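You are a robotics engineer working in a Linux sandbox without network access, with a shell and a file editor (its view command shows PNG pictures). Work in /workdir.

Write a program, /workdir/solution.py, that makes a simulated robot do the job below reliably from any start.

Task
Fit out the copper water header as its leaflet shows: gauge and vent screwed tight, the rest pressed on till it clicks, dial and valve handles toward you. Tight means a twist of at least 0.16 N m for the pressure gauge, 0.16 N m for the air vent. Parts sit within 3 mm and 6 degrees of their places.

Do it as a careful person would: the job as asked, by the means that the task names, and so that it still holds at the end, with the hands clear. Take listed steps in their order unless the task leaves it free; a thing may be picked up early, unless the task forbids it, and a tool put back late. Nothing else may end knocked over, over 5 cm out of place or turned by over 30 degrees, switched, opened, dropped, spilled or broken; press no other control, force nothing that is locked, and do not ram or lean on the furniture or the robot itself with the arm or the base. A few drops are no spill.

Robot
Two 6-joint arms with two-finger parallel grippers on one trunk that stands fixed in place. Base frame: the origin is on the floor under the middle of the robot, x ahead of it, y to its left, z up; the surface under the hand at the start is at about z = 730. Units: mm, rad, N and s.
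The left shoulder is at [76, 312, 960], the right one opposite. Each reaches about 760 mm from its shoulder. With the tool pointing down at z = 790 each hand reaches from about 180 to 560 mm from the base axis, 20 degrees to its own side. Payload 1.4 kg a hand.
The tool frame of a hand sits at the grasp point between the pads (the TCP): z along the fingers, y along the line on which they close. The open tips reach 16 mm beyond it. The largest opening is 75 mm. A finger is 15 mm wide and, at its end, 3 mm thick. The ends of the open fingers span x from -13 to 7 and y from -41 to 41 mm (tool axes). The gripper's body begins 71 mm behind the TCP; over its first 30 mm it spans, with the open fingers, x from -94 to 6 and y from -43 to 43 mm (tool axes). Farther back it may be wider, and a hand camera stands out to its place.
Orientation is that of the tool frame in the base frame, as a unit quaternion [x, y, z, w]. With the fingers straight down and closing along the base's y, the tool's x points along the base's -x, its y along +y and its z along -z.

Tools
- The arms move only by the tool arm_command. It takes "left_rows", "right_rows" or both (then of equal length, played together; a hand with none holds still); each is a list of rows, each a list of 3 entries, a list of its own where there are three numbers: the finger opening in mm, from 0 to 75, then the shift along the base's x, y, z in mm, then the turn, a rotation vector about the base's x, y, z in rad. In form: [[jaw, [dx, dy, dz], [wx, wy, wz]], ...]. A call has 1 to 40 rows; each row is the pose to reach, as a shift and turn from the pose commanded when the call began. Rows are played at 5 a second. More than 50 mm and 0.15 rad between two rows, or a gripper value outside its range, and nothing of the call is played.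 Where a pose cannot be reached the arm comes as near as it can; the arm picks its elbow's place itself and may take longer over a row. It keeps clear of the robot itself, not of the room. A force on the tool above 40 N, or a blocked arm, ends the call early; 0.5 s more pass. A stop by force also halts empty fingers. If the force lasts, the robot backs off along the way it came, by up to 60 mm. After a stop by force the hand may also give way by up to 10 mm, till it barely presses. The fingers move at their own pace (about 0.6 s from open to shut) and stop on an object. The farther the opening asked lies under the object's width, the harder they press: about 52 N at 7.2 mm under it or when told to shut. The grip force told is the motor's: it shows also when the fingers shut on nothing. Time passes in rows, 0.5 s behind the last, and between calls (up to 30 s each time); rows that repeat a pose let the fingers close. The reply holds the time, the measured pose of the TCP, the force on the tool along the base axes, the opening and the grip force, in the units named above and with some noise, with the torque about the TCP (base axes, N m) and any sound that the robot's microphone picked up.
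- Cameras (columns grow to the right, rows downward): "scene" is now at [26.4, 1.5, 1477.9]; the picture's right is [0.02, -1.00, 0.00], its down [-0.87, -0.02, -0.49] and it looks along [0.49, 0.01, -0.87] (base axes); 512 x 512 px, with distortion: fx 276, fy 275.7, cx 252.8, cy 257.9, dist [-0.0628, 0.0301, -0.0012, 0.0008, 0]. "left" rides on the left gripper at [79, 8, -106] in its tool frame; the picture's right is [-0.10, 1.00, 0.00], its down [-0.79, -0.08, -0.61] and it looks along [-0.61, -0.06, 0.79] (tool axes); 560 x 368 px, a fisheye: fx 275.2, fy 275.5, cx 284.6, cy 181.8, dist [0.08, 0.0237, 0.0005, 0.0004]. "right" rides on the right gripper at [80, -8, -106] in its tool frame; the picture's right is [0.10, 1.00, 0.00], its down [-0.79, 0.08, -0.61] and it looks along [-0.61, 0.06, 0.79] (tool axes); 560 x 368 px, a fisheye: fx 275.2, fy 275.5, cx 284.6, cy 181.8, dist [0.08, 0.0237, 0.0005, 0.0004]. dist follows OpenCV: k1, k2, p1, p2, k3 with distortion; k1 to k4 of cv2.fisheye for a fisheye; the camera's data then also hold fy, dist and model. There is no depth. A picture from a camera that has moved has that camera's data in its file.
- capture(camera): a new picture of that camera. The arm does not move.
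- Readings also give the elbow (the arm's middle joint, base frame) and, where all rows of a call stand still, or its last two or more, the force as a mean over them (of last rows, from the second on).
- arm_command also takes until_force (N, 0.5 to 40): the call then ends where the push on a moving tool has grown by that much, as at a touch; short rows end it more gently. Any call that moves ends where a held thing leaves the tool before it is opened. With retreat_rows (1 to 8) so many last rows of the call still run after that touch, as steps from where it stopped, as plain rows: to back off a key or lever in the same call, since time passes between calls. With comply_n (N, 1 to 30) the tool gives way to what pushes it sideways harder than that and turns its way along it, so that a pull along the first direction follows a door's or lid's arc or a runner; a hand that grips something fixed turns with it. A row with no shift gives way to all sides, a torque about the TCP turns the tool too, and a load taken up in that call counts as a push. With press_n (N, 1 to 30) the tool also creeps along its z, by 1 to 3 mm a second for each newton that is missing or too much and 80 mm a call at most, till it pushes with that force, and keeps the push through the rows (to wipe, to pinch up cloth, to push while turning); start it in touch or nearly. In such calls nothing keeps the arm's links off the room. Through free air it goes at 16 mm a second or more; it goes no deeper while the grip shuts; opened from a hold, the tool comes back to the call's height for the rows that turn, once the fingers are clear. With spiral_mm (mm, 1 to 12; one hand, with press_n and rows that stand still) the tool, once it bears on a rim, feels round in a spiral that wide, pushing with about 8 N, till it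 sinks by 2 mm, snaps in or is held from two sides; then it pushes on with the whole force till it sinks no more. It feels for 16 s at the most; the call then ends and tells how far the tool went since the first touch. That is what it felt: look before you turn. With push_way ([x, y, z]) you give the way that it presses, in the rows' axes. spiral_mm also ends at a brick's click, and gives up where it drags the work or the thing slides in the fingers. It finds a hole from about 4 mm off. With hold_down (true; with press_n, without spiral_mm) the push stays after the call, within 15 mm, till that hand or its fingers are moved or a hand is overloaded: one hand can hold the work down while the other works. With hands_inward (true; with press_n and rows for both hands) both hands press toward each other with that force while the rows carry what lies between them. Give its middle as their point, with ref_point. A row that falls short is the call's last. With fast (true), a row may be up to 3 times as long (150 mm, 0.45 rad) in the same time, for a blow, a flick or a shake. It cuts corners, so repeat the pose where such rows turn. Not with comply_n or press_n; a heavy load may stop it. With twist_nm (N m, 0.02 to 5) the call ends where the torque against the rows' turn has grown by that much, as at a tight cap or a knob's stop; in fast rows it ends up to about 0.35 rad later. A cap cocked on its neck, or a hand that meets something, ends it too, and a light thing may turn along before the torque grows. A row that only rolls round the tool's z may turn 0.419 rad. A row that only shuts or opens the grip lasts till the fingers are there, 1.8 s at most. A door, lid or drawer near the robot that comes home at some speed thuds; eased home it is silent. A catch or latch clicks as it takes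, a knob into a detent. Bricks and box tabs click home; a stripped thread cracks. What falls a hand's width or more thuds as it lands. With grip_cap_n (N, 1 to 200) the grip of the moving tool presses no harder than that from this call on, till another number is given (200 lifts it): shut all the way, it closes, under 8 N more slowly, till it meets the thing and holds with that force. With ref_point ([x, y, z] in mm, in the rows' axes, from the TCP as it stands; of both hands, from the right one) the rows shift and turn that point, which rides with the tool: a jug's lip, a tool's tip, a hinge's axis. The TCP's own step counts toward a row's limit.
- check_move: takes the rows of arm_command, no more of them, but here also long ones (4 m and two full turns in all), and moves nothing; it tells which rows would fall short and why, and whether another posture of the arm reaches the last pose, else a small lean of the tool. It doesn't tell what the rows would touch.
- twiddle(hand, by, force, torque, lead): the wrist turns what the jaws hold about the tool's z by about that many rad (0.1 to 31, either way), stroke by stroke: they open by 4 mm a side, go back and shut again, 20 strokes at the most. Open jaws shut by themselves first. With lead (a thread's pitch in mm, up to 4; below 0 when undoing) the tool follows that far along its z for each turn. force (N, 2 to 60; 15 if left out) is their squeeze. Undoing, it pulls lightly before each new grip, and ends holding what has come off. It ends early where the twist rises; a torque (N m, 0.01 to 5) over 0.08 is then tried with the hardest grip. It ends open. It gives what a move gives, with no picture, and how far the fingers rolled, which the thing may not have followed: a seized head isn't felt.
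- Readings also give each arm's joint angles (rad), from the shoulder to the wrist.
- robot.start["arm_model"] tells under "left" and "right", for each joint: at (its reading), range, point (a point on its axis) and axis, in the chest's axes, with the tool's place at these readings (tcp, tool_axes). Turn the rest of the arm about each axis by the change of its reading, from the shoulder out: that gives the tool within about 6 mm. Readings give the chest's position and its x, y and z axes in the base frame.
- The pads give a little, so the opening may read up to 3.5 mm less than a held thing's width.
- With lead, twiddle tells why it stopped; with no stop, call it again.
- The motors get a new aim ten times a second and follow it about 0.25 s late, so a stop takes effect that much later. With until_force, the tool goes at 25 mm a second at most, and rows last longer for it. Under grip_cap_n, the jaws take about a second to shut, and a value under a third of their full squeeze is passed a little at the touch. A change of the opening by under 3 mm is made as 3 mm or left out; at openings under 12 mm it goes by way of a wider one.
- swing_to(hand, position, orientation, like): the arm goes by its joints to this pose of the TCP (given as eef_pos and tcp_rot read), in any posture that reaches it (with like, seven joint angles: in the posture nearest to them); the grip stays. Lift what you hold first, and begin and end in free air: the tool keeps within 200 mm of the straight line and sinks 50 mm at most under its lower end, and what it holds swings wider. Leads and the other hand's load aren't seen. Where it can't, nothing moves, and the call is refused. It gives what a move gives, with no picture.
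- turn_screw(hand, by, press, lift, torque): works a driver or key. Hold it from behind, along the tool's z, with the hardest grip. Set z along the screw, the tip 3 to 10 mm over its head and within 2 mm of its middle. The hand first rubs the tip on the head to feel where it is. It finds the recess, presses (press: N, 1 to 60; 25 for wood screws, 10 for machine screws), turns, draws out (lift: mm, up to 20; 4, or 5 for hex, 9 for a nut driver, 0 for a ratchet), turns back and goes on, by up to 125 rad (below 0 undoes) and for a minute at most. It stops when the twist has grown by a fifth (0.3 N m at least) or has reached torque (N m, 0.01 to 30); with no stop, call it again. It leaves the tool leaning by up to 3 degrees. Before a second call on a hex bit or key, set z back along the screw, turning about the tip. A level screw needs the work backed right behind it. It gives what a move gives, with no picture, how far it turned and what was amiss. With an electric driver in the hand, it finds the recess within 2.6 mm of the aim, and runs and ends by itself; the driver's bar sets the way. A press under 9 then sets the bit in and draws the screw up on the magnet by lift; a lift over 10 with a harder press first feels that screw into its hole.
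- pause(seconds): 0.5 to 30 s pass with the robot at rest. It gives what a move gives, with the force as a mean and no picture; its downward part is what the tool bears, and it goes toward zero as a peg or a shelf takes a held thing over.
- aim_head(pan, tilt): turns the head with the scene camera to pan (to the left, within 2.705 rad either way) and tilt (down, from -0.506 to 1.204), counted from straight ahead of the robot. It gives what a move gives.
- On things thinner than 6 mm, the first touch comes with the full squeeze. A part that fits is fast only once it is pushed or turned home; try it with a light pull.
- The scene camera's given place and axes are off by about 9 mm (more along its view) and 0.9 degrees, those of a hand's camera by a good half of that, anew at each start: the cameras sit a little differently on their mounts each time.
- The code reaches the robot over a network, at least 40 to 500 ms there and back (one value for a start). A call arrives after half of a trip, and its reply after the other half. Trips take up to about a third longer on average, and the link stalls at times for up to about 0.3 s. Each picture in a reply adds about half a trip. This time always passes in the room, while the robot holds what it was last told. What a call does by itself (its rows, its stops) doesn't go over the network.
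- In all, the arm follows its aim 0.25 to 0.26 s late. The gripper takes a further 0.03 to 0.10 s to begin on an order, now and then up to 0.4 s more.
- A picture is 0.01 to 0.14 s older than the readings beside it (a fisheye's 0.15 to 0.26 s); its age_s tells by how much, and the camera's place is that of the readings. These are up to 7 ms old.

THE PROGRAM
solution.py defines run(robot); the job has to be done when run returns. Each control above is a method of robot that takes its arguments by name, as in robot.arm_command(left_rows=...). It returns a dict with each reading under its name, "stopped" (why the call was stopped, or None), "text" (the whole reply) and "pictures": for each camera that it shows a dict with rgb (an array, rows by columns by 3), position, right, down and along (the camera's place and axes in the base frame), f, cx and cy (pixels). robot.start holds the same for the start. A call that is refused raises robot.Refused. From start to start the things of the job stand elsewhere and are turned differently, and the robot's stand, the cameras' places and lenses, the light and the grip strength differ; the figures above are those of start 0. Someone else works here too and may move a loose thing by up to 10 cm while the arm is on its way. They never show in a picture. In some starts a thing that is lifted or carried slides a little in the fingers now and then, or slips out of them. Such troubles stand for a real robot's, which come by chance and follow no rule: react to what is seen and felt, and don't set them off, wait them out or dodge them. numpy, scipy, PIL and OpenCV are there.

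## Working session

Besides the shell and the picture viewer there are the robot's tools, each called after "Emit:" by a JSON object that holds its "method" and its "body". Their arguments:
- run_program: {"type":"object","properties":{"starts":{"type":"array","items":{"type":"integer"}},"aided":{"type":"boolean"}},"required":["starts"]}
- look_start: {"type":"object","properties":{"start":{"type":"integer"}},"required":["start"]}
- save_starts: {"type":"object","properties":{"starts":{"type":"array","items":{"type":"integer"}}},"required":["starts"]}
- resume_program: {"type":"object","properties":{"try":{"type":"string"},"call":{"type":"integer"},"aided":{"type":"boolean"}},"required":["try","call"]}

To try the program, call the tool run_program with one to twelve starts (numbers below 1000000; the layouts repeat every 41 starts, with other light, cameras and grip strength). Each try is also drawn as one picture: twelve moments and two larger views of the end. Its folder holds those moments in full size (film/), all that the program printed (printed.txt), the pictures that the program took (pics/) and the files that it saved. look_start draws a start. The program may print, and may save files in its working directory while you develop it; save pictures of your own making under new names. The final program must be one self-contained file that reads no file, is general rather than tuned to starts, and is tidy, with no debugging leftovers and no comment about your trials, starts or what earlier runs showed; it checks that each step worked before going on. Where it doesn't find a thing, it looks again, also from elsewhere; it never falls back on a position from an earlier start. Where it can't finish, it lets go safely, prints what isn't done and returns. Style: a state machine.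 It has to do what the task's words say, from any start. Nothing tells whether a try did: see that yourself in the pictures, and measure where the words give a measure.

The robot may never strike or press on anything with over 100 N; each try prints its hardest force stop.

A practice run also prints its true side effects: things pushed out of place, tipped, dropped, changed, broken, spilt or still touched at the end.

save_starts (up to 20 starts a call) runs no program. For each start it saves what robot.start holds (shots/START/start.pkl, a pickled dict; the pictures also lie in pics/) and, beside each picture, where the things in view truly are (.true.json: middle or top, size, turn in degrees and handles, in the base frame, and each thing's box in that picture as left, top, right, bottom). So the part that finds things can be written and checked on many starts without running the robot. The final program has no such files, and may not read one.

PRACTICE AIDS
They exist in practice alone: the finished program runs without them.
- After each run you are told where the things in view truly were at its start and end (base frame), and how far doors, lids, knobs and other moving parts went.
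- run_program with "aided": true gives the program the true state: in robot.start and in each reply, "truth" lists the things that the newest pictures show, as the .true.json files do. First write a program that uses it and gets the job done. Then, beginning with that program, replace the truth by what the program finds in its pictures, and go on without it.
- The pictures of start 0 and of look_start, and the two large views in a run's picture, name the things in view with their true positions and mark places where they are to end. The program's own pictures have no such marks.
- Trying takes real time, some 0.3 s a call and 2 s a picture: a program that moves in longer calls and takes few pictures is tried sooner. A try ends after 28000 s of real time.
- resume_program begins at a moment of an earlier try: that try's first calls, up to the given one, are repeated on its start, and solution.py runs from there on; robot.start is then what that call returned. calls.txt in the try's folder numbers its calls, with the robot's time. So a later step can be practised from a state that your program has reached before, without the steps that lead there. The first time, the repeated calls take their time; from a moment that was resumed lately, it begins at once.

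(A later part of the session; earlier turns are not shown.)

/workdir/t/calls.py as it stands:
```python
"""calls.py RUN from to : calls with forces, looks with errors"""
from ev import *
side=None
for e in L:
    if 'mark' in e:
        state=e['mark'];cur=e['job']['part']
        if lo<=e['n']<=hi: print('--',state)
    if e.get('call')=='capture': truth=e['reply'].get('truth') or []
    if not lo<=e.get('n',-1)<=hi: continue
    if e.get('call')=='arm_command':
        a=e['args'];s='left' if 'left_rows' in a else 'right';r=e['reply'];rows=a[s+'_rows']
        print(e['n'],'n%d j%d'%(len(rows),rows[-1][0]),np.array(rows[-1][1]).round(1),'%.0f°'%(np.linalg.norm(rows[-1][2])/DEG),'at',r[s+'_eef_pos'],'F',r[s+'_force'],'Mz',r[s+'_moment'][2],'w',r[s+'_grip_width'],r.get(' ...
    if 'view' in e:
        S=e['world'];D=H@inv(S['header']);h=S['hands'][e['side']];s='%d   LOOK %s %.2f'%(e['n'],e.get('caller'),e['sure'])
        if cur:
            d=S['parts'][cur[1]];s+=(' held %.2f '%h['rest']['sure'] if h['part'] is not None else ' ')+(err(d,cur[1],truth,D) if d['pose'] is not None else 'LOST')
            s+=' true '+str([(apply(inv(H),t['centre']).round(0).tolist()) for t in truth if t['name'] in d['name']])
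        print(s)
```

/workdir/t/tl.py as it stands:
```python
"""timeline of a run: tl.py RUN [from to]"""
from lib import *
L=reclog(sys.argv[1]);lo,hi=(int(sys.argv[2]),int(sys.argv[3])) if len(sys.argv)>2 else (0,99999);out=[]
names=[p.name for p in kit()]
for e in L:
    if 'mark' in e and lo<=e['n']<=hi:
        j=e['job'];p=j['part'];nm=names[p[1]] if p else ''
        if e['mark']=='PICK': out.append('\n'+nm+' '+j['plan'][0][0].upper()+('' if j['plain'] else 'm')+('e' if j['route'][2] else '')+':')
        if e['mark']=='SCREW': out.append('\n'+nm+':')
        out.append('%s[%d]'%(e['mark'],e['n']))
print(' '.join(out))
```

```bash
cd /workdir && ./py t/tl.py 039_start62 | tail -24;  n=$(./py t/tl.py 039_start62 | grep "orange valve" | grep -o "SET_ON\[[0-9]*" | grep -o "[0-9]*" | tail -1); ./py t/calls.py 039_start62 $n $((n+50)) | cut -c1-170
```

```text
pressure gauge: SCREW[219] CHECK[231] CHOOSE[231] 
pressure gauge: SCREW[231] CHECK[243] CHOOSE[243] 
air vent R: PICK[243] RECOVER[245] CHOOSE[246] 
air vent R: PICK[246] CARRY[254] PUT_DOWN[257] CHOOSE[264] 
air vent R: PICK[264] CARRY[272] PUT_DOWN[274] CHOOSE[281] 
air vent R: PICK[281] CARRY[289] SET_ON[292] CHOOSE[304] 
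air vent: SCREW[304] CHECK[403] CHOOSE[403] 
outer stop cap R: PICK[403] CARRY[411] SET_ON[413] PRESS[422] CHECK[430] CHOOSE[430] 
inner stop cap R: PICK[430] CARRY[438] SET_ON[440] PRESS[449] CHECK[456] CHOOSE[456] 
orange valve R: PICK[456] CARRY[464] PUT_DOWN[466] CHOOSE[473] 
orange valve R: PICK[473] CARRY[481] PUT_DOWN[483] CHOOSE[490] 
orange valve R: PICK[490] CARRY[498] SET_ON[500] PRESS[521] CHECK[533] CHOOSE[535] SEEK[535] CHOOSE[539] 
white valve R: PICK[539] CARRY[549] PUT_DOWN[551] CHOOSE[557] 
white valve R: PICK[557] CARRY[565] PUT_DOWN[567] CHOOSE[573] SEEK[573] CHOOSE[577] 
white valve R: PICK[577] CARRY[585] SET_ON[587] PRESS[595] CHECK[605] CHOOSE[607] 
blue valve R: PICK[607] CARRY[615] PUT_DOWN[617] CHOOSE[623] SEEK[623] CHOOSE[627] 
blue valve R: PICK[627] CARRY[635] SET_ON[637] PRESS[645] CHECK[655] CHOOSE[657] 
red valve R: PICK[657] CARRY[665] PUT_DOWN[667] CHOOSE[673] 
red valve R: PICK[673] CARRY[682] PUT_DOWN[684] CHOOSE[691] 
red valve R: PICK[691] CARRY[700] SET_ON[702] PRESS[712] CHECK[721] CHOOSE[723] 
orange pipe R: PICK[723] CARRY[731] SET_ON[733] PRESS[771] CHECK[780] CHOOSE[780] 
white pipe R: PICK[780] CARRY[788] SET_ON[790] PRESS[800] CHECK[810] CHOOSE[810] SEEK[810] CHOOSE[814] 
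blue pipe R: PICK[814] CARRY[823] SET_ON[825] PRESS[836] CHECK[843] CHOOSE[843] 
red pipe R: PICK[843] CARRY[851] SET_ON[853] PRESS[864] CHECK[873] CHOOSE[873] INSPECT[873] FINISH[877] END[879]
500   LOOK carry 0.87 held 0.59 [-1.11  2.64  2.41] tilt 2.0/3.0 yaw -0.3 foot 100 true [[-4.0, -76.0, 133.0]]
-- SET_ON
501 n4 j0 [  1.4  -1.7 -18.5] 3° at [221.2, -497.3, 869.5] F [-0.3, 1.6, -0.5] Mz 0.03 w 25.1  
502   LOOK bring 0.84 held 0.51 [-0.88  1.45  2.9 ] tilt 0.6/1.0 yaw -0.6 foot 82 true [[-2.0, -75.0, 114.0]]
503 n2 j0 [-0.   0.  -3.8] 0° at [221.5, -497.1, 868.8] F [-0.8, 0.9, 11.0] Mz 0.02 w 24.9  
504 n2 j0 [ 0.5 -0.3  2.8] 1° at [221.9, -497.0, 869.2] F [-2.5, 2.5, 0.9] Mz 0.0 w 24.9  
505 n3 j0 [0. 0. 5.] 0° at [222.5, -498.1, 873.6] F [-0.6, 0.0, -1.1] Mz 0.0 w 25.1  
506   LOOK set_on 0.86 held 0.60 [-1.33  2.54  2.72] tilt 0.3/1.0 yaw -1.4 foot 86 true [[-0.0, -76.0, 118.0]]
507 n2 j0 [-0.8 -0.6 -3.7] 1° at [221.4, -497.7, 870.3] F [0.9, -0.3, -0.3] Mz 0.03 w 25.1  
508   LOOK bring 0.80 held 0.53 [-0.76  2.06  2.54] tilt 0.3/1.0 yaw -0.3 foot 82 true [[-2.0, -76.0, 115.0]]
509 n2 j0 [-0.3 -1.1 -0.5] 1° at [220.9, -498.9, 869.6] F [1.2, -0.6, -0.8] Mz 0.0 w 25.1  
510   LOOK bring 0.85 held 0.53 [-0.74  1.92  2.87] tilt 0.4/1.0 yaw -0.4 foot 82 true [[-1.0, -76.0, 114.0]]
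511 n2 j0 [ 0.  -0.  -3.8] 0° at [221.1, -498.6, 869.0] F [0.7, -0.8, 11.7] Mz -0.01 w 24.9  
512 n2 j0 [0.  0.2 3. ] 0° at [221.2, -498.6, 869.5] F [0.7, -0.2, 3.2] Mz 0.04 w 25.1  
513 n3 j0 [0. 0. 5.] 0° at [221.5, -498.9, 873.2] F [0.0, -0.4, -2.4] Mz 0.02 w 25.1  
514   LOOK set_on 0.87 held 0.57 [-0.64  1.83  2.42] tilt 0.4/1.0 yaw -0.7 foot 85 true [[-1.0, -76.0, 118.0]]
515 n2 j0 [-2.1  4.  -3.4] 1° at [219.3, -494.2, 870.9] F [1.9, -1.1, -1.3] Mz -0.02 w 25.1  
516   LOOK bring 0.85 held 0.49 [-0.29  1.75  3.35] tilt 0.5/1.0 yaw -1.1 foot 83 true [[-6.0, -76.0, 115.0]]
517 n2 j0 [-0.   0.  -3.8] 0° at [219.4, -494.7, 867.0] F [-1.2, 0.6, 0.7] Mz 0.0 w 25.1  
518 n2 j0 [-0.3  0.2 -3.8] 0° at [219.1, -494.1, 863.7] F [-0.1, 0.1, 0.3] Mz -0.03 w 25.1  
519 n2 j0 [-0.2 -0.4 -3.8] 0° at [218.8, -494.7, 861.4] F [-0.8, 0.4, 4.6] Mz -0.01 w 25.1  
520 n2 j0 [-0.  -0.  -3.8] 0° at [218.9, -494.5, 857.2] F [-0.8, -1.0, 5.4] Mz -0.04 w 24.9  
521 n2 j0 [-0.2 -0.3 -3.8] 0° at [218.7, -494.6, 854.0] F [-0.8, 1.1, 9.7] Mz -0.01 w 24.9  
-- PRESS
522 n2 j0 [-6.5  9.2 -2.3] 3° at [218.4, -493.5, 853.1] F [0.7, -0.4, 11.4] Mz 0.05 w 24.9  
523 n2 j0 [-0.9  1.2 -1.5] 0° at [218.5, -493.5, 852.3] F [-0.6, -0.7, 13.7] Mz -0.03 w 24.9  
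524 n2 j0 [-1.2  1.6 -1.6] 0° at [218.0, -493.8, 851.2] F [0.3, 0.9, 16.7] Mz 0.01 w 24.9  
525 n2 j0 [-1.6  2.1 -2.1] 1° at [217.9, -493.1, 849.0] F [0.5, -1.3, 13.4] Mz -0.03 w 24.9  
526 n2 j0 [-0.8  1.1 -4.3] 0° at [217.6, -492.8, 846.0] F [1.5, -1.6, 20.7] Mz -0.02 w 25.1 snap 
527 n2 j0 [ 5.5 -7.2  6.7] 2° at [218.8, -493.9, 847.3] F [-0.9, 0.5, -1.4] Mz 0.02 w 24.9  
528 n2 j0 [ 3.9 -5.1 -1.1] 1° at [218.1, -494.9, 846.9] F [0.5, -0.4, 6.4] Mz -0.01 w 24.9  
529 n2 j0 [ 1.6 -2.1  4.5] 1° at [219.6, -494.5, 848.0] F [-0.5, 0.4, -10.9] Mz 0.02 w 24.9  
530   LOOK press 0.84 held 0.39 [-0.91  1.32  3.42] tilt 1.3/1.0 yaw -0.9 foot 60 true [[-5.0, -75.0, 92.0]]
531 n2 j38 [ 0.  0. -0.] 0° at [219.5, -494.4, 847.5] F [-0.5, -0.4, -1.0] Mz 0.0 w 39.0  
532 n5 j38 [-2.1  5.6 44.7] 0° at [216.7, -488.8, 894.2] F [-0.4, -0.5, -0.8] Mz 0.01 w 39.0  
533   LOOK let_go 0.85 [-0.18  0.62  0.05] tilt 1.5/1.0 yaw -0.4 foot 60 true [[-5.0, -75.0, 92.0]]
-- CHECK
534 n5 j75 [-15.   19.4 -14.5] 14° at [201.0, -470.8, 880.1] F [0.9, -1.3, -0.3] Mz -0.03 w 74.9  
535   LOOK look_at 0.79 [-0.55  0.49  0.06] tilt 1.6/1.0 yaw -2.0 foot 60 true [[-5.0, -75.0, 92.0]]
-- CHOOSE
-- SEEK
536 n10 j75 [118.2 139.7  40.3] 48° at [320.4, -329.9, 920.2] F [-1.1, -0.6, -0.1] Mz -0.06 w 74.9  
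537   LOOK look_at 0.80 LOST true [[-67.0, 104.0, 11.0]]
538 n9 j75 [-104.   -36.8  -34. ] 44° at [215.8, -367.5, 886.6] F [0.5, 1.0, 0.3] Mz -0.02 w 74.9  
539   LOOK look_at 0.70 LOST true [[-67.0, 104.0, 11.0]]
-- CHOOSE
-- PICK
540 n13 j39 [229.1 -18.2 -88.6] 5° at [444.2, -385.3, 799.5] F [-2.2, 0.8, 1.1] Mz -0.01 w 39.0  
541   LOOK follow 0.82 [-0.27 -0.11  0.03] tilt 90.8/90.0 yaw -2.4 foot -7 true [[79.0, 193.0, 11.0]]
542 n4 j39 [  2.9   1.4 -30.6] 2° at [446.6, -383.8, 768.7] F [-1.3, -0.2, 0.9] Mz 0.02 w 39.0  
543   LOOK follow 0.76 [-0.28  0.24 -0.21] tilt 90.5/90.0 yaw -1.7 foot -7 true [[79.0, 193.0, 11.0]]
544 n3 j39 [  0.3  -0.8 -15.7] 0° at [448.1, -384.9, 753.0] F [-0.9, -0.1, 0.2] Mz -0.01 w 39.0  
545 n2 j39 [-1.1  0.6  0. ] 0° at [446.3, -383.7, 751.5] F [1.7, -0.4, -1.0] Mz -0.02 w 39.0  
546 n2 j39 [ 0.8 -0.5  1.5] 0° at [446.9, -384.1, 752.2] F [-0.6, 0.4, 0.2] Mz 0.0 w 39.0  
547 n2 j0 [-0. -0. -0.] 0° at [446.9, -384.4, 752.8] F [1.2, -0.3, -0.6] Mz 0.01 w 25.1  
548 n5 j0 [-0.1  0.1 30. ] 0° at [447.1, -384.6, 781.8] F [0.2, -0.8, -1.3] Mz -0.03 w 25.1  
549   LOOK pick 0.83 held 0.66 [-0.5   0.41 -0.68] tilt 89.9/90.0 yaw 0.4 foot 21 true [[79.0, 193.0, 40.0]]
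-- CARRY
550 n29 j0 [-188.7  128.9   -0.7] 58° at [258.0, -255.8, 782.6] F [1.5, -0.3, -0.8] Mz -0.02 w 25.1  
```

```bash
cd /workdir; ps aux | grep -c lab2; tail -3 lab2c.txt; ls data | wc -l; wc -l src/*.py
```

```text
2
2259
   114 src/a_geom.py
   200 src/b_shapes.py
    66 src/c_things.py
    47 src/d_camera.py
    49 src/e_classifier.py
   204 src/f_fitting.py
   278 src/g_kinematics.py
   256 src/h_grasps.py
   218 src/i_hands.py
   398 src/j_workplace.py
   481 src/k_job.py
   658 src/z_weights.py
  2969 total
```

```bash
cd /workdir; cat src/k_job.py
```

```text
# --------------------------------------------------------------------------
# The job: a state machine.  Each state's method does one step, checks it and names the next state.
# --------------------------------------------------------------------------

State = Enum("State", "ORIENT SURVEY CHOOSE SEEK PICK CARRY PUT_DOWN SET_ON PRESS PUSH_HOME SCREW CHECK "
                      "INSPECT RECOVER LAY_DOWN FINISH DONE")

MOST_EFFORTS, MOST_SEARCHES, MOST_TROUBLES = 20, 3, 60
THREAD_TURNS, THREAD_PITCH = 4.0, 1.5
TIGHT = 0.4  # N m over the free thread's torque: well above the 0.16 asked for, as the reading holds some friction.
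PECKS = np.array([[0, 0], [1.5, 0], [-1.5, 0], [0, 1.5], [0, -1.5], [3, 0], [-3, 0]])


class Job:
    def __init__(self, robot):
        self.world = Workplace(robot)
        self.part = self.route = self.goal = self.plan = None
        self.width, self.plain = 0.0, False
        self.troubles = self.fumbles = self.inspections = 0

    @property
    def hand(self):
        return self.world.hand

    def open_parts(self):
        """The parts that are still to be fitted and haven't been given up."""
        def hopeful(p):
            return p.efforts < MOST_EFFORTS and (p.pose is not None or p.searches < MOST_SEARCHES)

        return [p for p in self.world.parts
                if not p.fitted and hopeful(p) and (p.base is None or hopeful(p.base) or p.base.seated and p.base.fast)]

    # ---- seeing what there is

    def orient(self):
        """Parks the arms and finds the header with the head's camera."""
        world = self.world
        world.take(None)
        ahead = world.robot.start["head pan, tilt"][0]
        for tilt, pan in zip(*grid([0.95, 0.75], ahead + np.array([0, 0.6, -0.6, 1.2, -1.2]))):
            view = world.head_view(pan, float(tilt))
            header = world.spot_header(view)
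            if header and abs(heading(header.centre) - pan) > 0.2:
                view = world.head_view(heading(header.centre))
                header = world.spot_header(view)
            if header:
                world.anchor(header, view)
                return State.SURVEY
        print("The header was not found.")
        return State.FINISH

    def survey(self):
        """Looks the bench over and finds the parts, those that are easiest to tell first."""
        world = self.world
        views = world.sweep()
        world.fit_leaflet(views, (20, 12, 7, 4, 2))
        for part in sorted(world.parts, key=lambda p: ["valve", "gauge", "vent", "cap", "pipe"].index(p.kind.name)):
            if part.pose is None:
                world.find(part, views)
        return State.CHOOSE

    def seek(self):
        """Looks for a lost part: from two sides where it was last, then all over the bench."""
        world, part, views = self.world, self.part, []
        part.searches += 1
        for _ in range(2 if part.last is not None else 0):
            views += world.look_at(np.append(part.last[:2], BENCH_Z + 15), [v.eye for v in views])
        if not (views and world.find(part, views, part.last)):
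            views += world.sweep([v.eye for v in views] + [world.header.centre + 300 * EZ] * (part.searches > 1))
            for lost in world.parts:
                if lost.pose is None:
                    world.find(lost, views)
        if part.pose is not None:
            part.searches, part.efforts = 0, part.efforts + 1
        return State.CHOOSE

    # ---- planning

    def picks(self, part, room, play=PLAY, skew=0.0):
        """For each arm, the cost and the tool's pose of each grasp of a part where it lies."""
        kind, costs, tools = part.kind, {}, {}
        lift = 45 if kind.name == "pipe" else 30
        for side, hand in self.world.hands.items():
            cost, tool = (a[0] for a in kind_costs(hand.arm, room, kind, part.pose[None], slice(None), lift, play, skew))
            for shunned_side, T in part.shunned:
                apart = np.linalg.norm(tool[:, :3, 3] - T[:3, 3], axis=1) + 40 * np.linalg.norm(rotvec_of(inv(T) @ tool), axis=1)
                cost = cost + (shunned_side == side) * 5 * np.exp(-(apart / 14) ** 2)
            costs[side], tools[side] = cost, tool
        return costs, tools

    def plan_for(self, part, errand=False, limit=np.inf):
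        """Tells whether there is a way to bring a part on, and if so makes it the plan."""
        world = self.world
        room, arms = world.room(part), {side: hand.arm for side, hand in world.hands.items()}
        place = part.pose if part.seated else world.place(part)
        route = Route(arms, room, part.kind, place, world.spots(room)[:0 if part.seated else None], errand)
        best = limit
        for play, skew in [(PLAY, 0)] + SHIFTS[:1 if part.seated else None]:
            costs, tools = self.picks(part, world.room() if skew else room, play, skew)
            cost, side, k = route.first(costs)
            if cost < best:
                best, self.part, self.route = cost, part, route
                self.width, self.plain = part.kind.widths[k], part.kind.plain[k] and not skew
                self.plan = side, tools[side][k], jaw_for(self.width, play), skew
            if best < min(limit, 12):
                break
        return best < limit

    def endangered(self, other, part):
        """Whether another part would be hard to get at once this one stands on the header."""
        world = self.world
        if np.linalg.norm((other.centre - world.place(part)[:3, 3])[:2]) > 220 or other.kind.name == "pipe":
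            return False
        later = min(c.min() for c in self.picks(other, world.room(other, [Thing(part.shape, world.place(part))]))[0].values())
        return later > 3.5 and later > 1 + min(c.min() for c in self.picks(other, world.room(other))[0].values())

    def choose(self):
        """Takes up the leaflet's next step; parts that are in its way, or that it would shut in, are moved first."""
        parts = self.open_parts()
        if not parts:
            return State.INSPECT
        for self.part in parts:
            if self.part.pose is None:
                return State.SEEK
        due = sorted((p for p in parts if p.step == parts[0].step), key=lambda p: not p.seated)
        part = self.part = due[0]
        if part.seated:
            if part.kind.threaded:
                return State.SCREW
            if (part.fast or part.presses % 2 == 0) and self.plan_for(part):
                return State.PICK
            part.efforts += 5 * part.fast
            return State.CHOOSE if part.fast else State.PUSH_HOME
        loose = [p for p in parts if not p.seated]
        for limit, part in [(limit, part) for limit in (14, np.inf) for part in due]:
            if self.plan_for(part, limit=limit):
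                for other in loose:
                    if other is not part and self.endangered(other, part) and self.plan_for(other, True):
                        break
                return State.PICK
        ends = np.array([due[0].centre, self.world.place(due[0])[:3, 3]])
        near = {p: np.linalg.norm((ends - p.centre)[:, :2], axis=1).min() for p in loose if p is not due[0]}
        for other in sorted(near, key=near.get):
            if near[other] < 130 and other.kind.name != "pipe" and self.plan_for(other, True):
                return State.PICK
        due[0].efforts += 4
        due[0].lose()
        return State.CHOOSE

    # ---- taking and leaving

    def follow(self, goal):
        """Looks at the part again, and gives the pose that the tool should take now instead of goal."""
        part, before = self.part, self.part.pose
        self.world.look(self.hand, part)
        if part.pose is None or (np.abs(part.miss(before, part.pose)) > np.repeat([12, 20 * DEG], 3)).any():
            raise Trouble("the %s isn't where it was" % part.name)
        return part.motion(before, part.pose) @ goal

    def come_round(self, goal, jaw):
        """Brings the open fingers round the part, guided by their camera; gives the tool's pose there."""
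        world, hand, part = self.world, self.hand, self.part
        way = hand.way_out(world.room(), goal, jaw)
        hand.travel(world.room(), pose(way) @ goal, jaw)
        part.spread = part.spread + (not part.seated) * spread_of([2, 2, 0.7], 2 * DEG)
        for share, tolerance in ((0.35, 3), (0, 1.2)):
            goal = self.follow(goal)
            if not np.isfinite(tool_costs(hand.arm, world.room(part), goal[None], jaw, 10, 2.5)[0]):
                raise Trouble("the fingers have no room round the %s" % part.name)
            hand.settle(pose(share * way) @ goal, tolerance)
        return goal

    def let_go(self, jaw=None):
        """Opens the fingers, draws them off the part and looks at how it stands."""
        world, hand, part = self.world, self.hand, self.part
        hand.grip(jaw or jaw_for(hand.width + 1))
        hand.part, part.spread = None, spread_of([1.5, 1.5, 1], 3 * DEG)
        hand.glide(pose(hand.way_out(world.room(), hand.tool, hand.jaw)) @ hand.tool)
        world.look(hand, part)
        if part.pose is None:
            raise Trouble("the %s isn't where it was left" % part.name)
        world.seat(part)

    def pick(self):
        """Takes hold of the part as planned, and lifts it unless it stands on its place."""
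        side, goal, jaw, skew = self.plan
        hand = self.world.take(side)
        part, self.fumbles = self.part, 0
        part.efforts += 1
        part.shunned.append((side, goal))
        goal = self.come_round(goal, jaw)
        hand.grip(0)
        if not -4.5 < hand.width - self.width < 2.5:
            raise Trouble("the fingers didn't get the %s" % part.name)
        hand.part, hand.clicked = part, False
        hand.grasp = hand.taken = inv(part.pose) @ skewed(goal, -skew, part.pose) @ pose(apply(inv(goal), hand.tool[:3, 3]) * [1, 0, 1])
        if part.seated:
            return State.PRESS
        hand.glide(raised(hand.tool, 45 if part.kind.name == "pipe" else 30), 8)
        self.world.look(hand)
        part.shunned.pop()
        return State.CARRY

    def carry(self):
        """Carries the part over its place, or over a rest on the bench from which it can be taken anew."""
        world, hand, part = self.world, self.hand, self.part
        trusted = self.plain and (hand.sure > 0.4 or part.efforts > 6)
        self.goal, final = self.route.goal(hand.side, hand.grasp, jaw_for(self.width), trusted)
        if self.goal is None:
            return State.LAY_DOWN
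        grasp = hand.grasp
        hand.travel(world.room(), raised(self.goal, part.kind.entry + 22 if final else 28) @ grasp)
        world.look(hand)
        if np.linalg.norm(rotvec_of(inv(grasp) @ hand.grasp)) > 8 * DEG:
            raise Trouble("the %s has swung in the fingers" % part.name)
        return State.SET_ON if final else State.PUT_DOWN

    def steer(self, goal, tolerance):
        """Moves the held part to a pose, as far as the readings tell."""
        hand = self.hand
        hand.settle(self.part.motion(hand.held, goal) @ hand.tool, tolerance, 8)

    def put_down(self):
        """Sets the part down on the bench."""
        hand, part = self.hand, self.part
        self.steer(raised(self.goal, 5), 2.5)
        hand.sink(0.5 - part.miss(hand.held, self.goal)[2], 8)
        hand.sink(14, 2.4, TOUCH / 2)
        part.lay(raised(hand.held, part.miss(hand.held, self.goal)[2]), spread_of(2, 3 * DEG))
        if hand.force[2] > TOUCH:
            hand.relax()
        self.let_go()
        return State.CHOOSE

    # ---- fitting

    def bring(self, goal, tolerance):
        """Steers the held part to a pose till a picture shows it there."""
        for _ in range(5):
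            self.steer(goal, tolerance)
            self.world.look(self.hand)
            miss = self.part.miss(self.part.pose, goal)
            if np.linalg.norm(miss[:2]) < tolerance and abs(miss[2]) < 2 and np.linalg.norm(miss[3:]) < 1.5 * DEG:
                return
        if np.linalg.norm(miss[:3]) > 3 or np.linalg.norm(miss[3:]) > 3 * DEG:
            raise Trouble("the %s couldn't be steered to its place" % self.part.name)

    def height(self):
        """How far the held part is above its place, by the readings."""
        return self.hand.held[2, 3] + FLEX * self.hand.force[2] - self.world.place(self.part)[2, 3]

    def slide_on(self):
        """Lowers a part that is to be pressed on; tells whether it got past the rim before it met resistance."""
        entry = self.part.kind.entry
        binds = 8 if self.part.kind.name == "valve" else 1
        return self.hand.sink(entry + 13, 3.8, TOUCH) and self.height() < (entry + binds) / 2

    def start_thread(self):
        """Lowers a threaded part and rubs it round on its socket; tells whether a picture shows it in there."""
        hand, part = self.hand, self.part
        hand.sink(10, 3.5, BUMP)
        hand.dither(2.0)
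        self.world.look(hand, strained=True)
        miss = part.miss(part.pose, self.goal)
        inside = -miss[2] < part.kind.entry - 2.2 and np.linalg.norm(miss[:2]) < 3 and np.linalg.norm(miss[3:]) < 5 * DEG
        return inside and (hand.sure > 0.5 or part.efforts > 6)

    def set_on(self):
        """Lowers the part onto its stub or into its socket; where it meets the rim, it tries a little to the side."""
        world, hand, part = self.world, self.hand, self.part
        threaded, above = part.kind.threaded, raised(self.goal, part.kind.entry + 4)
        away = spin(EZ, heading(self.goal[:3, 3] - apply(hand.tool, CAMERA)))
        for peck in PECKS * (1 if threaded else 1.4):
            self.bring(pose(apply(away, [*peck, 0])) @ above, 0.75 if threaded else 1.2)
            if self.start_thread() if threaded else self.slide_on():
                break
            hand.relax()
            hand.glide(raised(hand.tool, max(part.kind.entry + 6 - self.height(), 5)), 4)
            world.look(hand)
        else:
            raise Trouble("the %s didn't go in" % part.name)
        part.seated = True
        if not threaded:
            return State.PRESS
        hand.relax()
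        part.pose = raised(self.goal, THREAD_TURNS * THREAD_PITCH)
        self.let_go()
        return State.CHOOSE

    def press(self):
        """Presses the held part on till it clicks, and turns its handle to the front."""
        world, hand, part = self.world, self.hand, self.part
        place = world.place(part)
        if not part.fast:
            part.presses += 1
            part.fast = hand.press(place[:3, 3], self.height() + 4)
        for _ in range(5 if part.fast and not part.kind.round else 0):
            world.look(hand, strained=True)
            if abs(world.twist(part)) < 1.5 * DEG:
                break
            hand.push(np.array([0, 0, 0, 0, 0, np.clip(world.twist(part), -0.3, 0.3)]), place[:3, 3])
        part.pose = raised(place, 0 if part.fast else max(self.height(), 1)) @ spin(EZ, -world.twist(part))
        self.let_go()
        return State.CHECK

    def push_home(self):
        """Presses a part home from above with the shut fingertips, where a grip on it wouldn't hold."""
        world, part = self.world, self.part
        part.efforts, part.presses = part.efforts + 1, part.presses + 1
        tools = pushing_tools(apply(part.pose, 2 * part.kind.middle))
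        costs = {side: tool_costs(hand.arm, world.room(part), tools, 0) + 3 * np.abs(tools[:, 2, 0] + 0.3)
                 for side, hand in world.hands.items()}
        side = min(costs, key=lambda s: costs[s].min())
        if not np.isfinite(costs[side].min()):
            raise Trouble("no arm can push on the %s" % part.name)
        hand, goal = world.take(side), tools[costs[side].argmin()]
        hand.travel(world.room(), raised(goal, 28), 0)
        for rise in (10, 5):
            goal = self.follow(goal)
            hand.settle(raised(goal, rise), 1)
        hand.clicked = False
        if hand.sink(18, 3, TOUCH):
            part.fast = hand.press(part.pose[:3, 3], part.pose[2, 3] - world.place(part)[2, 3] + 5)
        if part.fast:
            part.pose = raised(part.pose, world.place(part)[2, 3] - part.pose[2, 3])
        hand.glide(raised(goal, 25), 6)
        return State.CHECK

    def check(self):
        """Judges the part that was just fitted; a valve's handle is seen best from the front."""
        world, part = self.world, self.part
        if part.fast and part.kind.name == "valve":
            part.spread = spread_of(0.7, [DEG, DEG, 5 * DEG])
            world.look_at(part.centre, distance=190.0, frontal=True)
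        self.judge(part, (5 if part.kind.threaded or part.efforts > 10 else 3) * DEG)
        return State.CHOOSE

    def judge(self, part, tolerance):
        """Counts a part as fitted if it is fast on its place and faces the right way."""
        twist = self.world.twist(part)
        part.fitted = part.seated and part.fast and abs(twist) < tolerance
        if part.fitted:
            part.pose = self.world.place(part) @ spin(EZ, -twist)
        elif part.fast:
            part.efforts += 3

    def screw(self):
        """Turns a threaded part down from above, stroke by stroke, till it is tight."""
        world, part = self.world, self.part
        part.efforts += 1
        jaw, height = (70, 57) if part.kind.name == "gauge" else (46, 52)
        top = apply(world.place(part), [0, 0, height + THREAD_TURNS * THREAD_PITCH])
        ranges = {side: stroke_range(hand.arm, world.room(part), top - 6 * EZ, jaw) for side, hand in world.hands.items()}
        side = min(ranges, key=ranges.get)
        cost, lean, first, last = ranges[side]
        if not np.isfinite(cost):
            raise Trouble("no arm can turn the %s" % part.name)
        hand = world.take(side)
        free, tight, begun = [], False, part.turned

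        def tools(azimuths):
            drop = min(part.turned / (2 * np.pi), THREAD_TURNS) * THREAD_PITCH
            return turning_tool(top - drop * EZ, azimuths, lean)

        def start():
            """The gauge can only be taken by its faces or across its rim."""
            return first if part.kind.round else first - (first + DEG - heading(part.pose[:3, 0])) % (np.pi / 2) + DEG

        at = start()
        self.come_round(tools(at), jaw)
        while not tight:
            if part.turned > max(THREAD_TURNS * 2 * np.pi, begun) + 2 * np.pi:
                raise Trouble("the %s doesn't get tight" % part.name)
            hand.grip(0)
            if hand.width < 15:
                raise Trouble("the fingers didn't get the %s" % part.name)
            loaded, careful = 0.0, False
            while at > last + DEG and not tight:
                easy = (THREAD_TURNS - 0.14) * 2 * np.pi - part.turned
                careful = careful or easy < 3 * DEG
                step = min(at - last, 2.5 * DEG if careful else easy)
                before = hand.tool
                whole = hand.stroke(tools(np.linspace(at, at - step, 2 + int(step / 0.12))[1:]), None if careful else 0.5)
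                step = step if whole else -rotvec_of(hand.tool @ inv(before))[2]
                at, part.turned = at - step, part.turned + step
                part.pose = nudge([0, 0, -step * THREAD_PITCH / (2 * np.pi)], -step * EZ, top) @ part.pose
                if whole and not careful:
                    free.append(hand.moment[2])
                torque = hand.moment[2] - (np.median(free) if free else 0.1)
                loaded = (loaded + step) * (torque > TIGHT / 2)
                tight, careful = careful and (torque > TIGHT or loaded > 20 * DEG), careful or not whole
            hand.relax()
            if not tight:
                hand.grip(jaw)
                back, at = at, start()
                hand.stroke(tools(np.linspace(back, at, 2 + int((at - back) / 0.12))[1:]))
                hand.settle(tools(at), 1.3)
                part.spread = spread_of(0.3, [0.3 * DEG, 0.3 * DEG, 4 * DEG])
                self.follow(tools(at))
        part.fast, part.pose = True, world.place(part) @ spin(EZ, -world.twist(part))
        self.let_go(jaw)
        return State.CHECK

    # ---- the end, and what goes wrong

    def inspect(self):
        """Looks the header over; a part that is missing or faces the wrong way is taken up again."""
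        world, views = self.world, []
        self.inspections += 1
        for y in (110, -110):
            views += world.look_at(apply(world.header.pose, [0, y, 90]), distance=260.0, frontal=True)
        views = [view for view in views if view.sure > 0.4]
        for part in world.parts:
            if part.fitted and views:
                part.spread = spread_of(0.5, [0.7 * DEG, 0.7 * DEG, 2.5 * DEG])
                refine(views, world.scene(), [part], (4, 3, 2))
                share, area = np.array([view.agreement(world.scene(), part) for view in views]).T
                self.judge(part, 5.5 * DEG)
                if area.sum() > 400 and share @ area < 0.3 * area.sum():
                    part.lose()
        return State.CHOOSE if self.open_parts() and self.inspections < 3 else State.FINISH

    def recover(self):
        """After a trouble: takes the strain off; a loose part in the hand is carried on, anything else let go."""
        world, hand = self.world, self.hand
        hand.relax()
        if hand.part and not hand.part.seated:
            self.fumbles += 1
            self.plain = self.plain and self.fumbles < 2
            if self.fumbles > 3:
                return State.LAY_DOWN
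            if world.room().clearance(hand.arm, hand.q, hand.width, hand.load) < 12:
                hand.glide(raised(hand.tool, 20), 6)
            world.look(hand)
            return State.CARRY
        if hand.part or hand.jaw == 0 and hand.width > 6:
            hand.part = None
            hand.grip(jaw_for(hand.width))
        if world.room().clearance(hand.arm, hand.q, hand.width) < 12:
            hand.glide(pose(hand.way_out(world.room(), hand.tool, hand.width)) @ hand.tool, 8)
        return State.CHOOSE if self.part else State.SURVEY if world.header else State.ORIENT

    def lay_down(self):
        """Lowers a part that can't be brought anywhere till it touches something, and lets it go there."""
        hand, part = self.hand, self.part
        part.efforts += 2
        try:
            hand.sink(hand.headroom(self.world.room()), 4, TOUCH)
            hand.relax()
        finally:
            part.pose, hand.part = hand.held, None
        self.let_go()
        return State.CHOOSE

    def finish(self):
        """Lets go, parks the arms and tells what isn't done."""
        world = self.world
        try:
            if self.hand.part and not self.hand.part.seated:
                self.lay_down()
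            self.recover()
            world.take(None)
        except (Trouble, world.robot.Refused) as trouble:
            print("The arms are not parked: %s." % trouble)
        left = [part.name for part in world.parts if not part.fitted]
        print("Not done: %s." % ", ".join(left) if left else "The header is fitted out.")
        return State.DONE

    def step(self, state):
        try:
            return getattr(self, state.name.lower())()
        except (Trouble, self.world.robot.Refused) as trouble:
            print("%s: %s." % (state.name, trouble))
            self.troubles += 1
            return State.RECOVER if self.troubles < MOST_TROUBLES else State.FINISH


def run(robot):
    job, state = Job(robot), State.ORIENT
    while state is not State.DONE:
        state = job.step(state)
```

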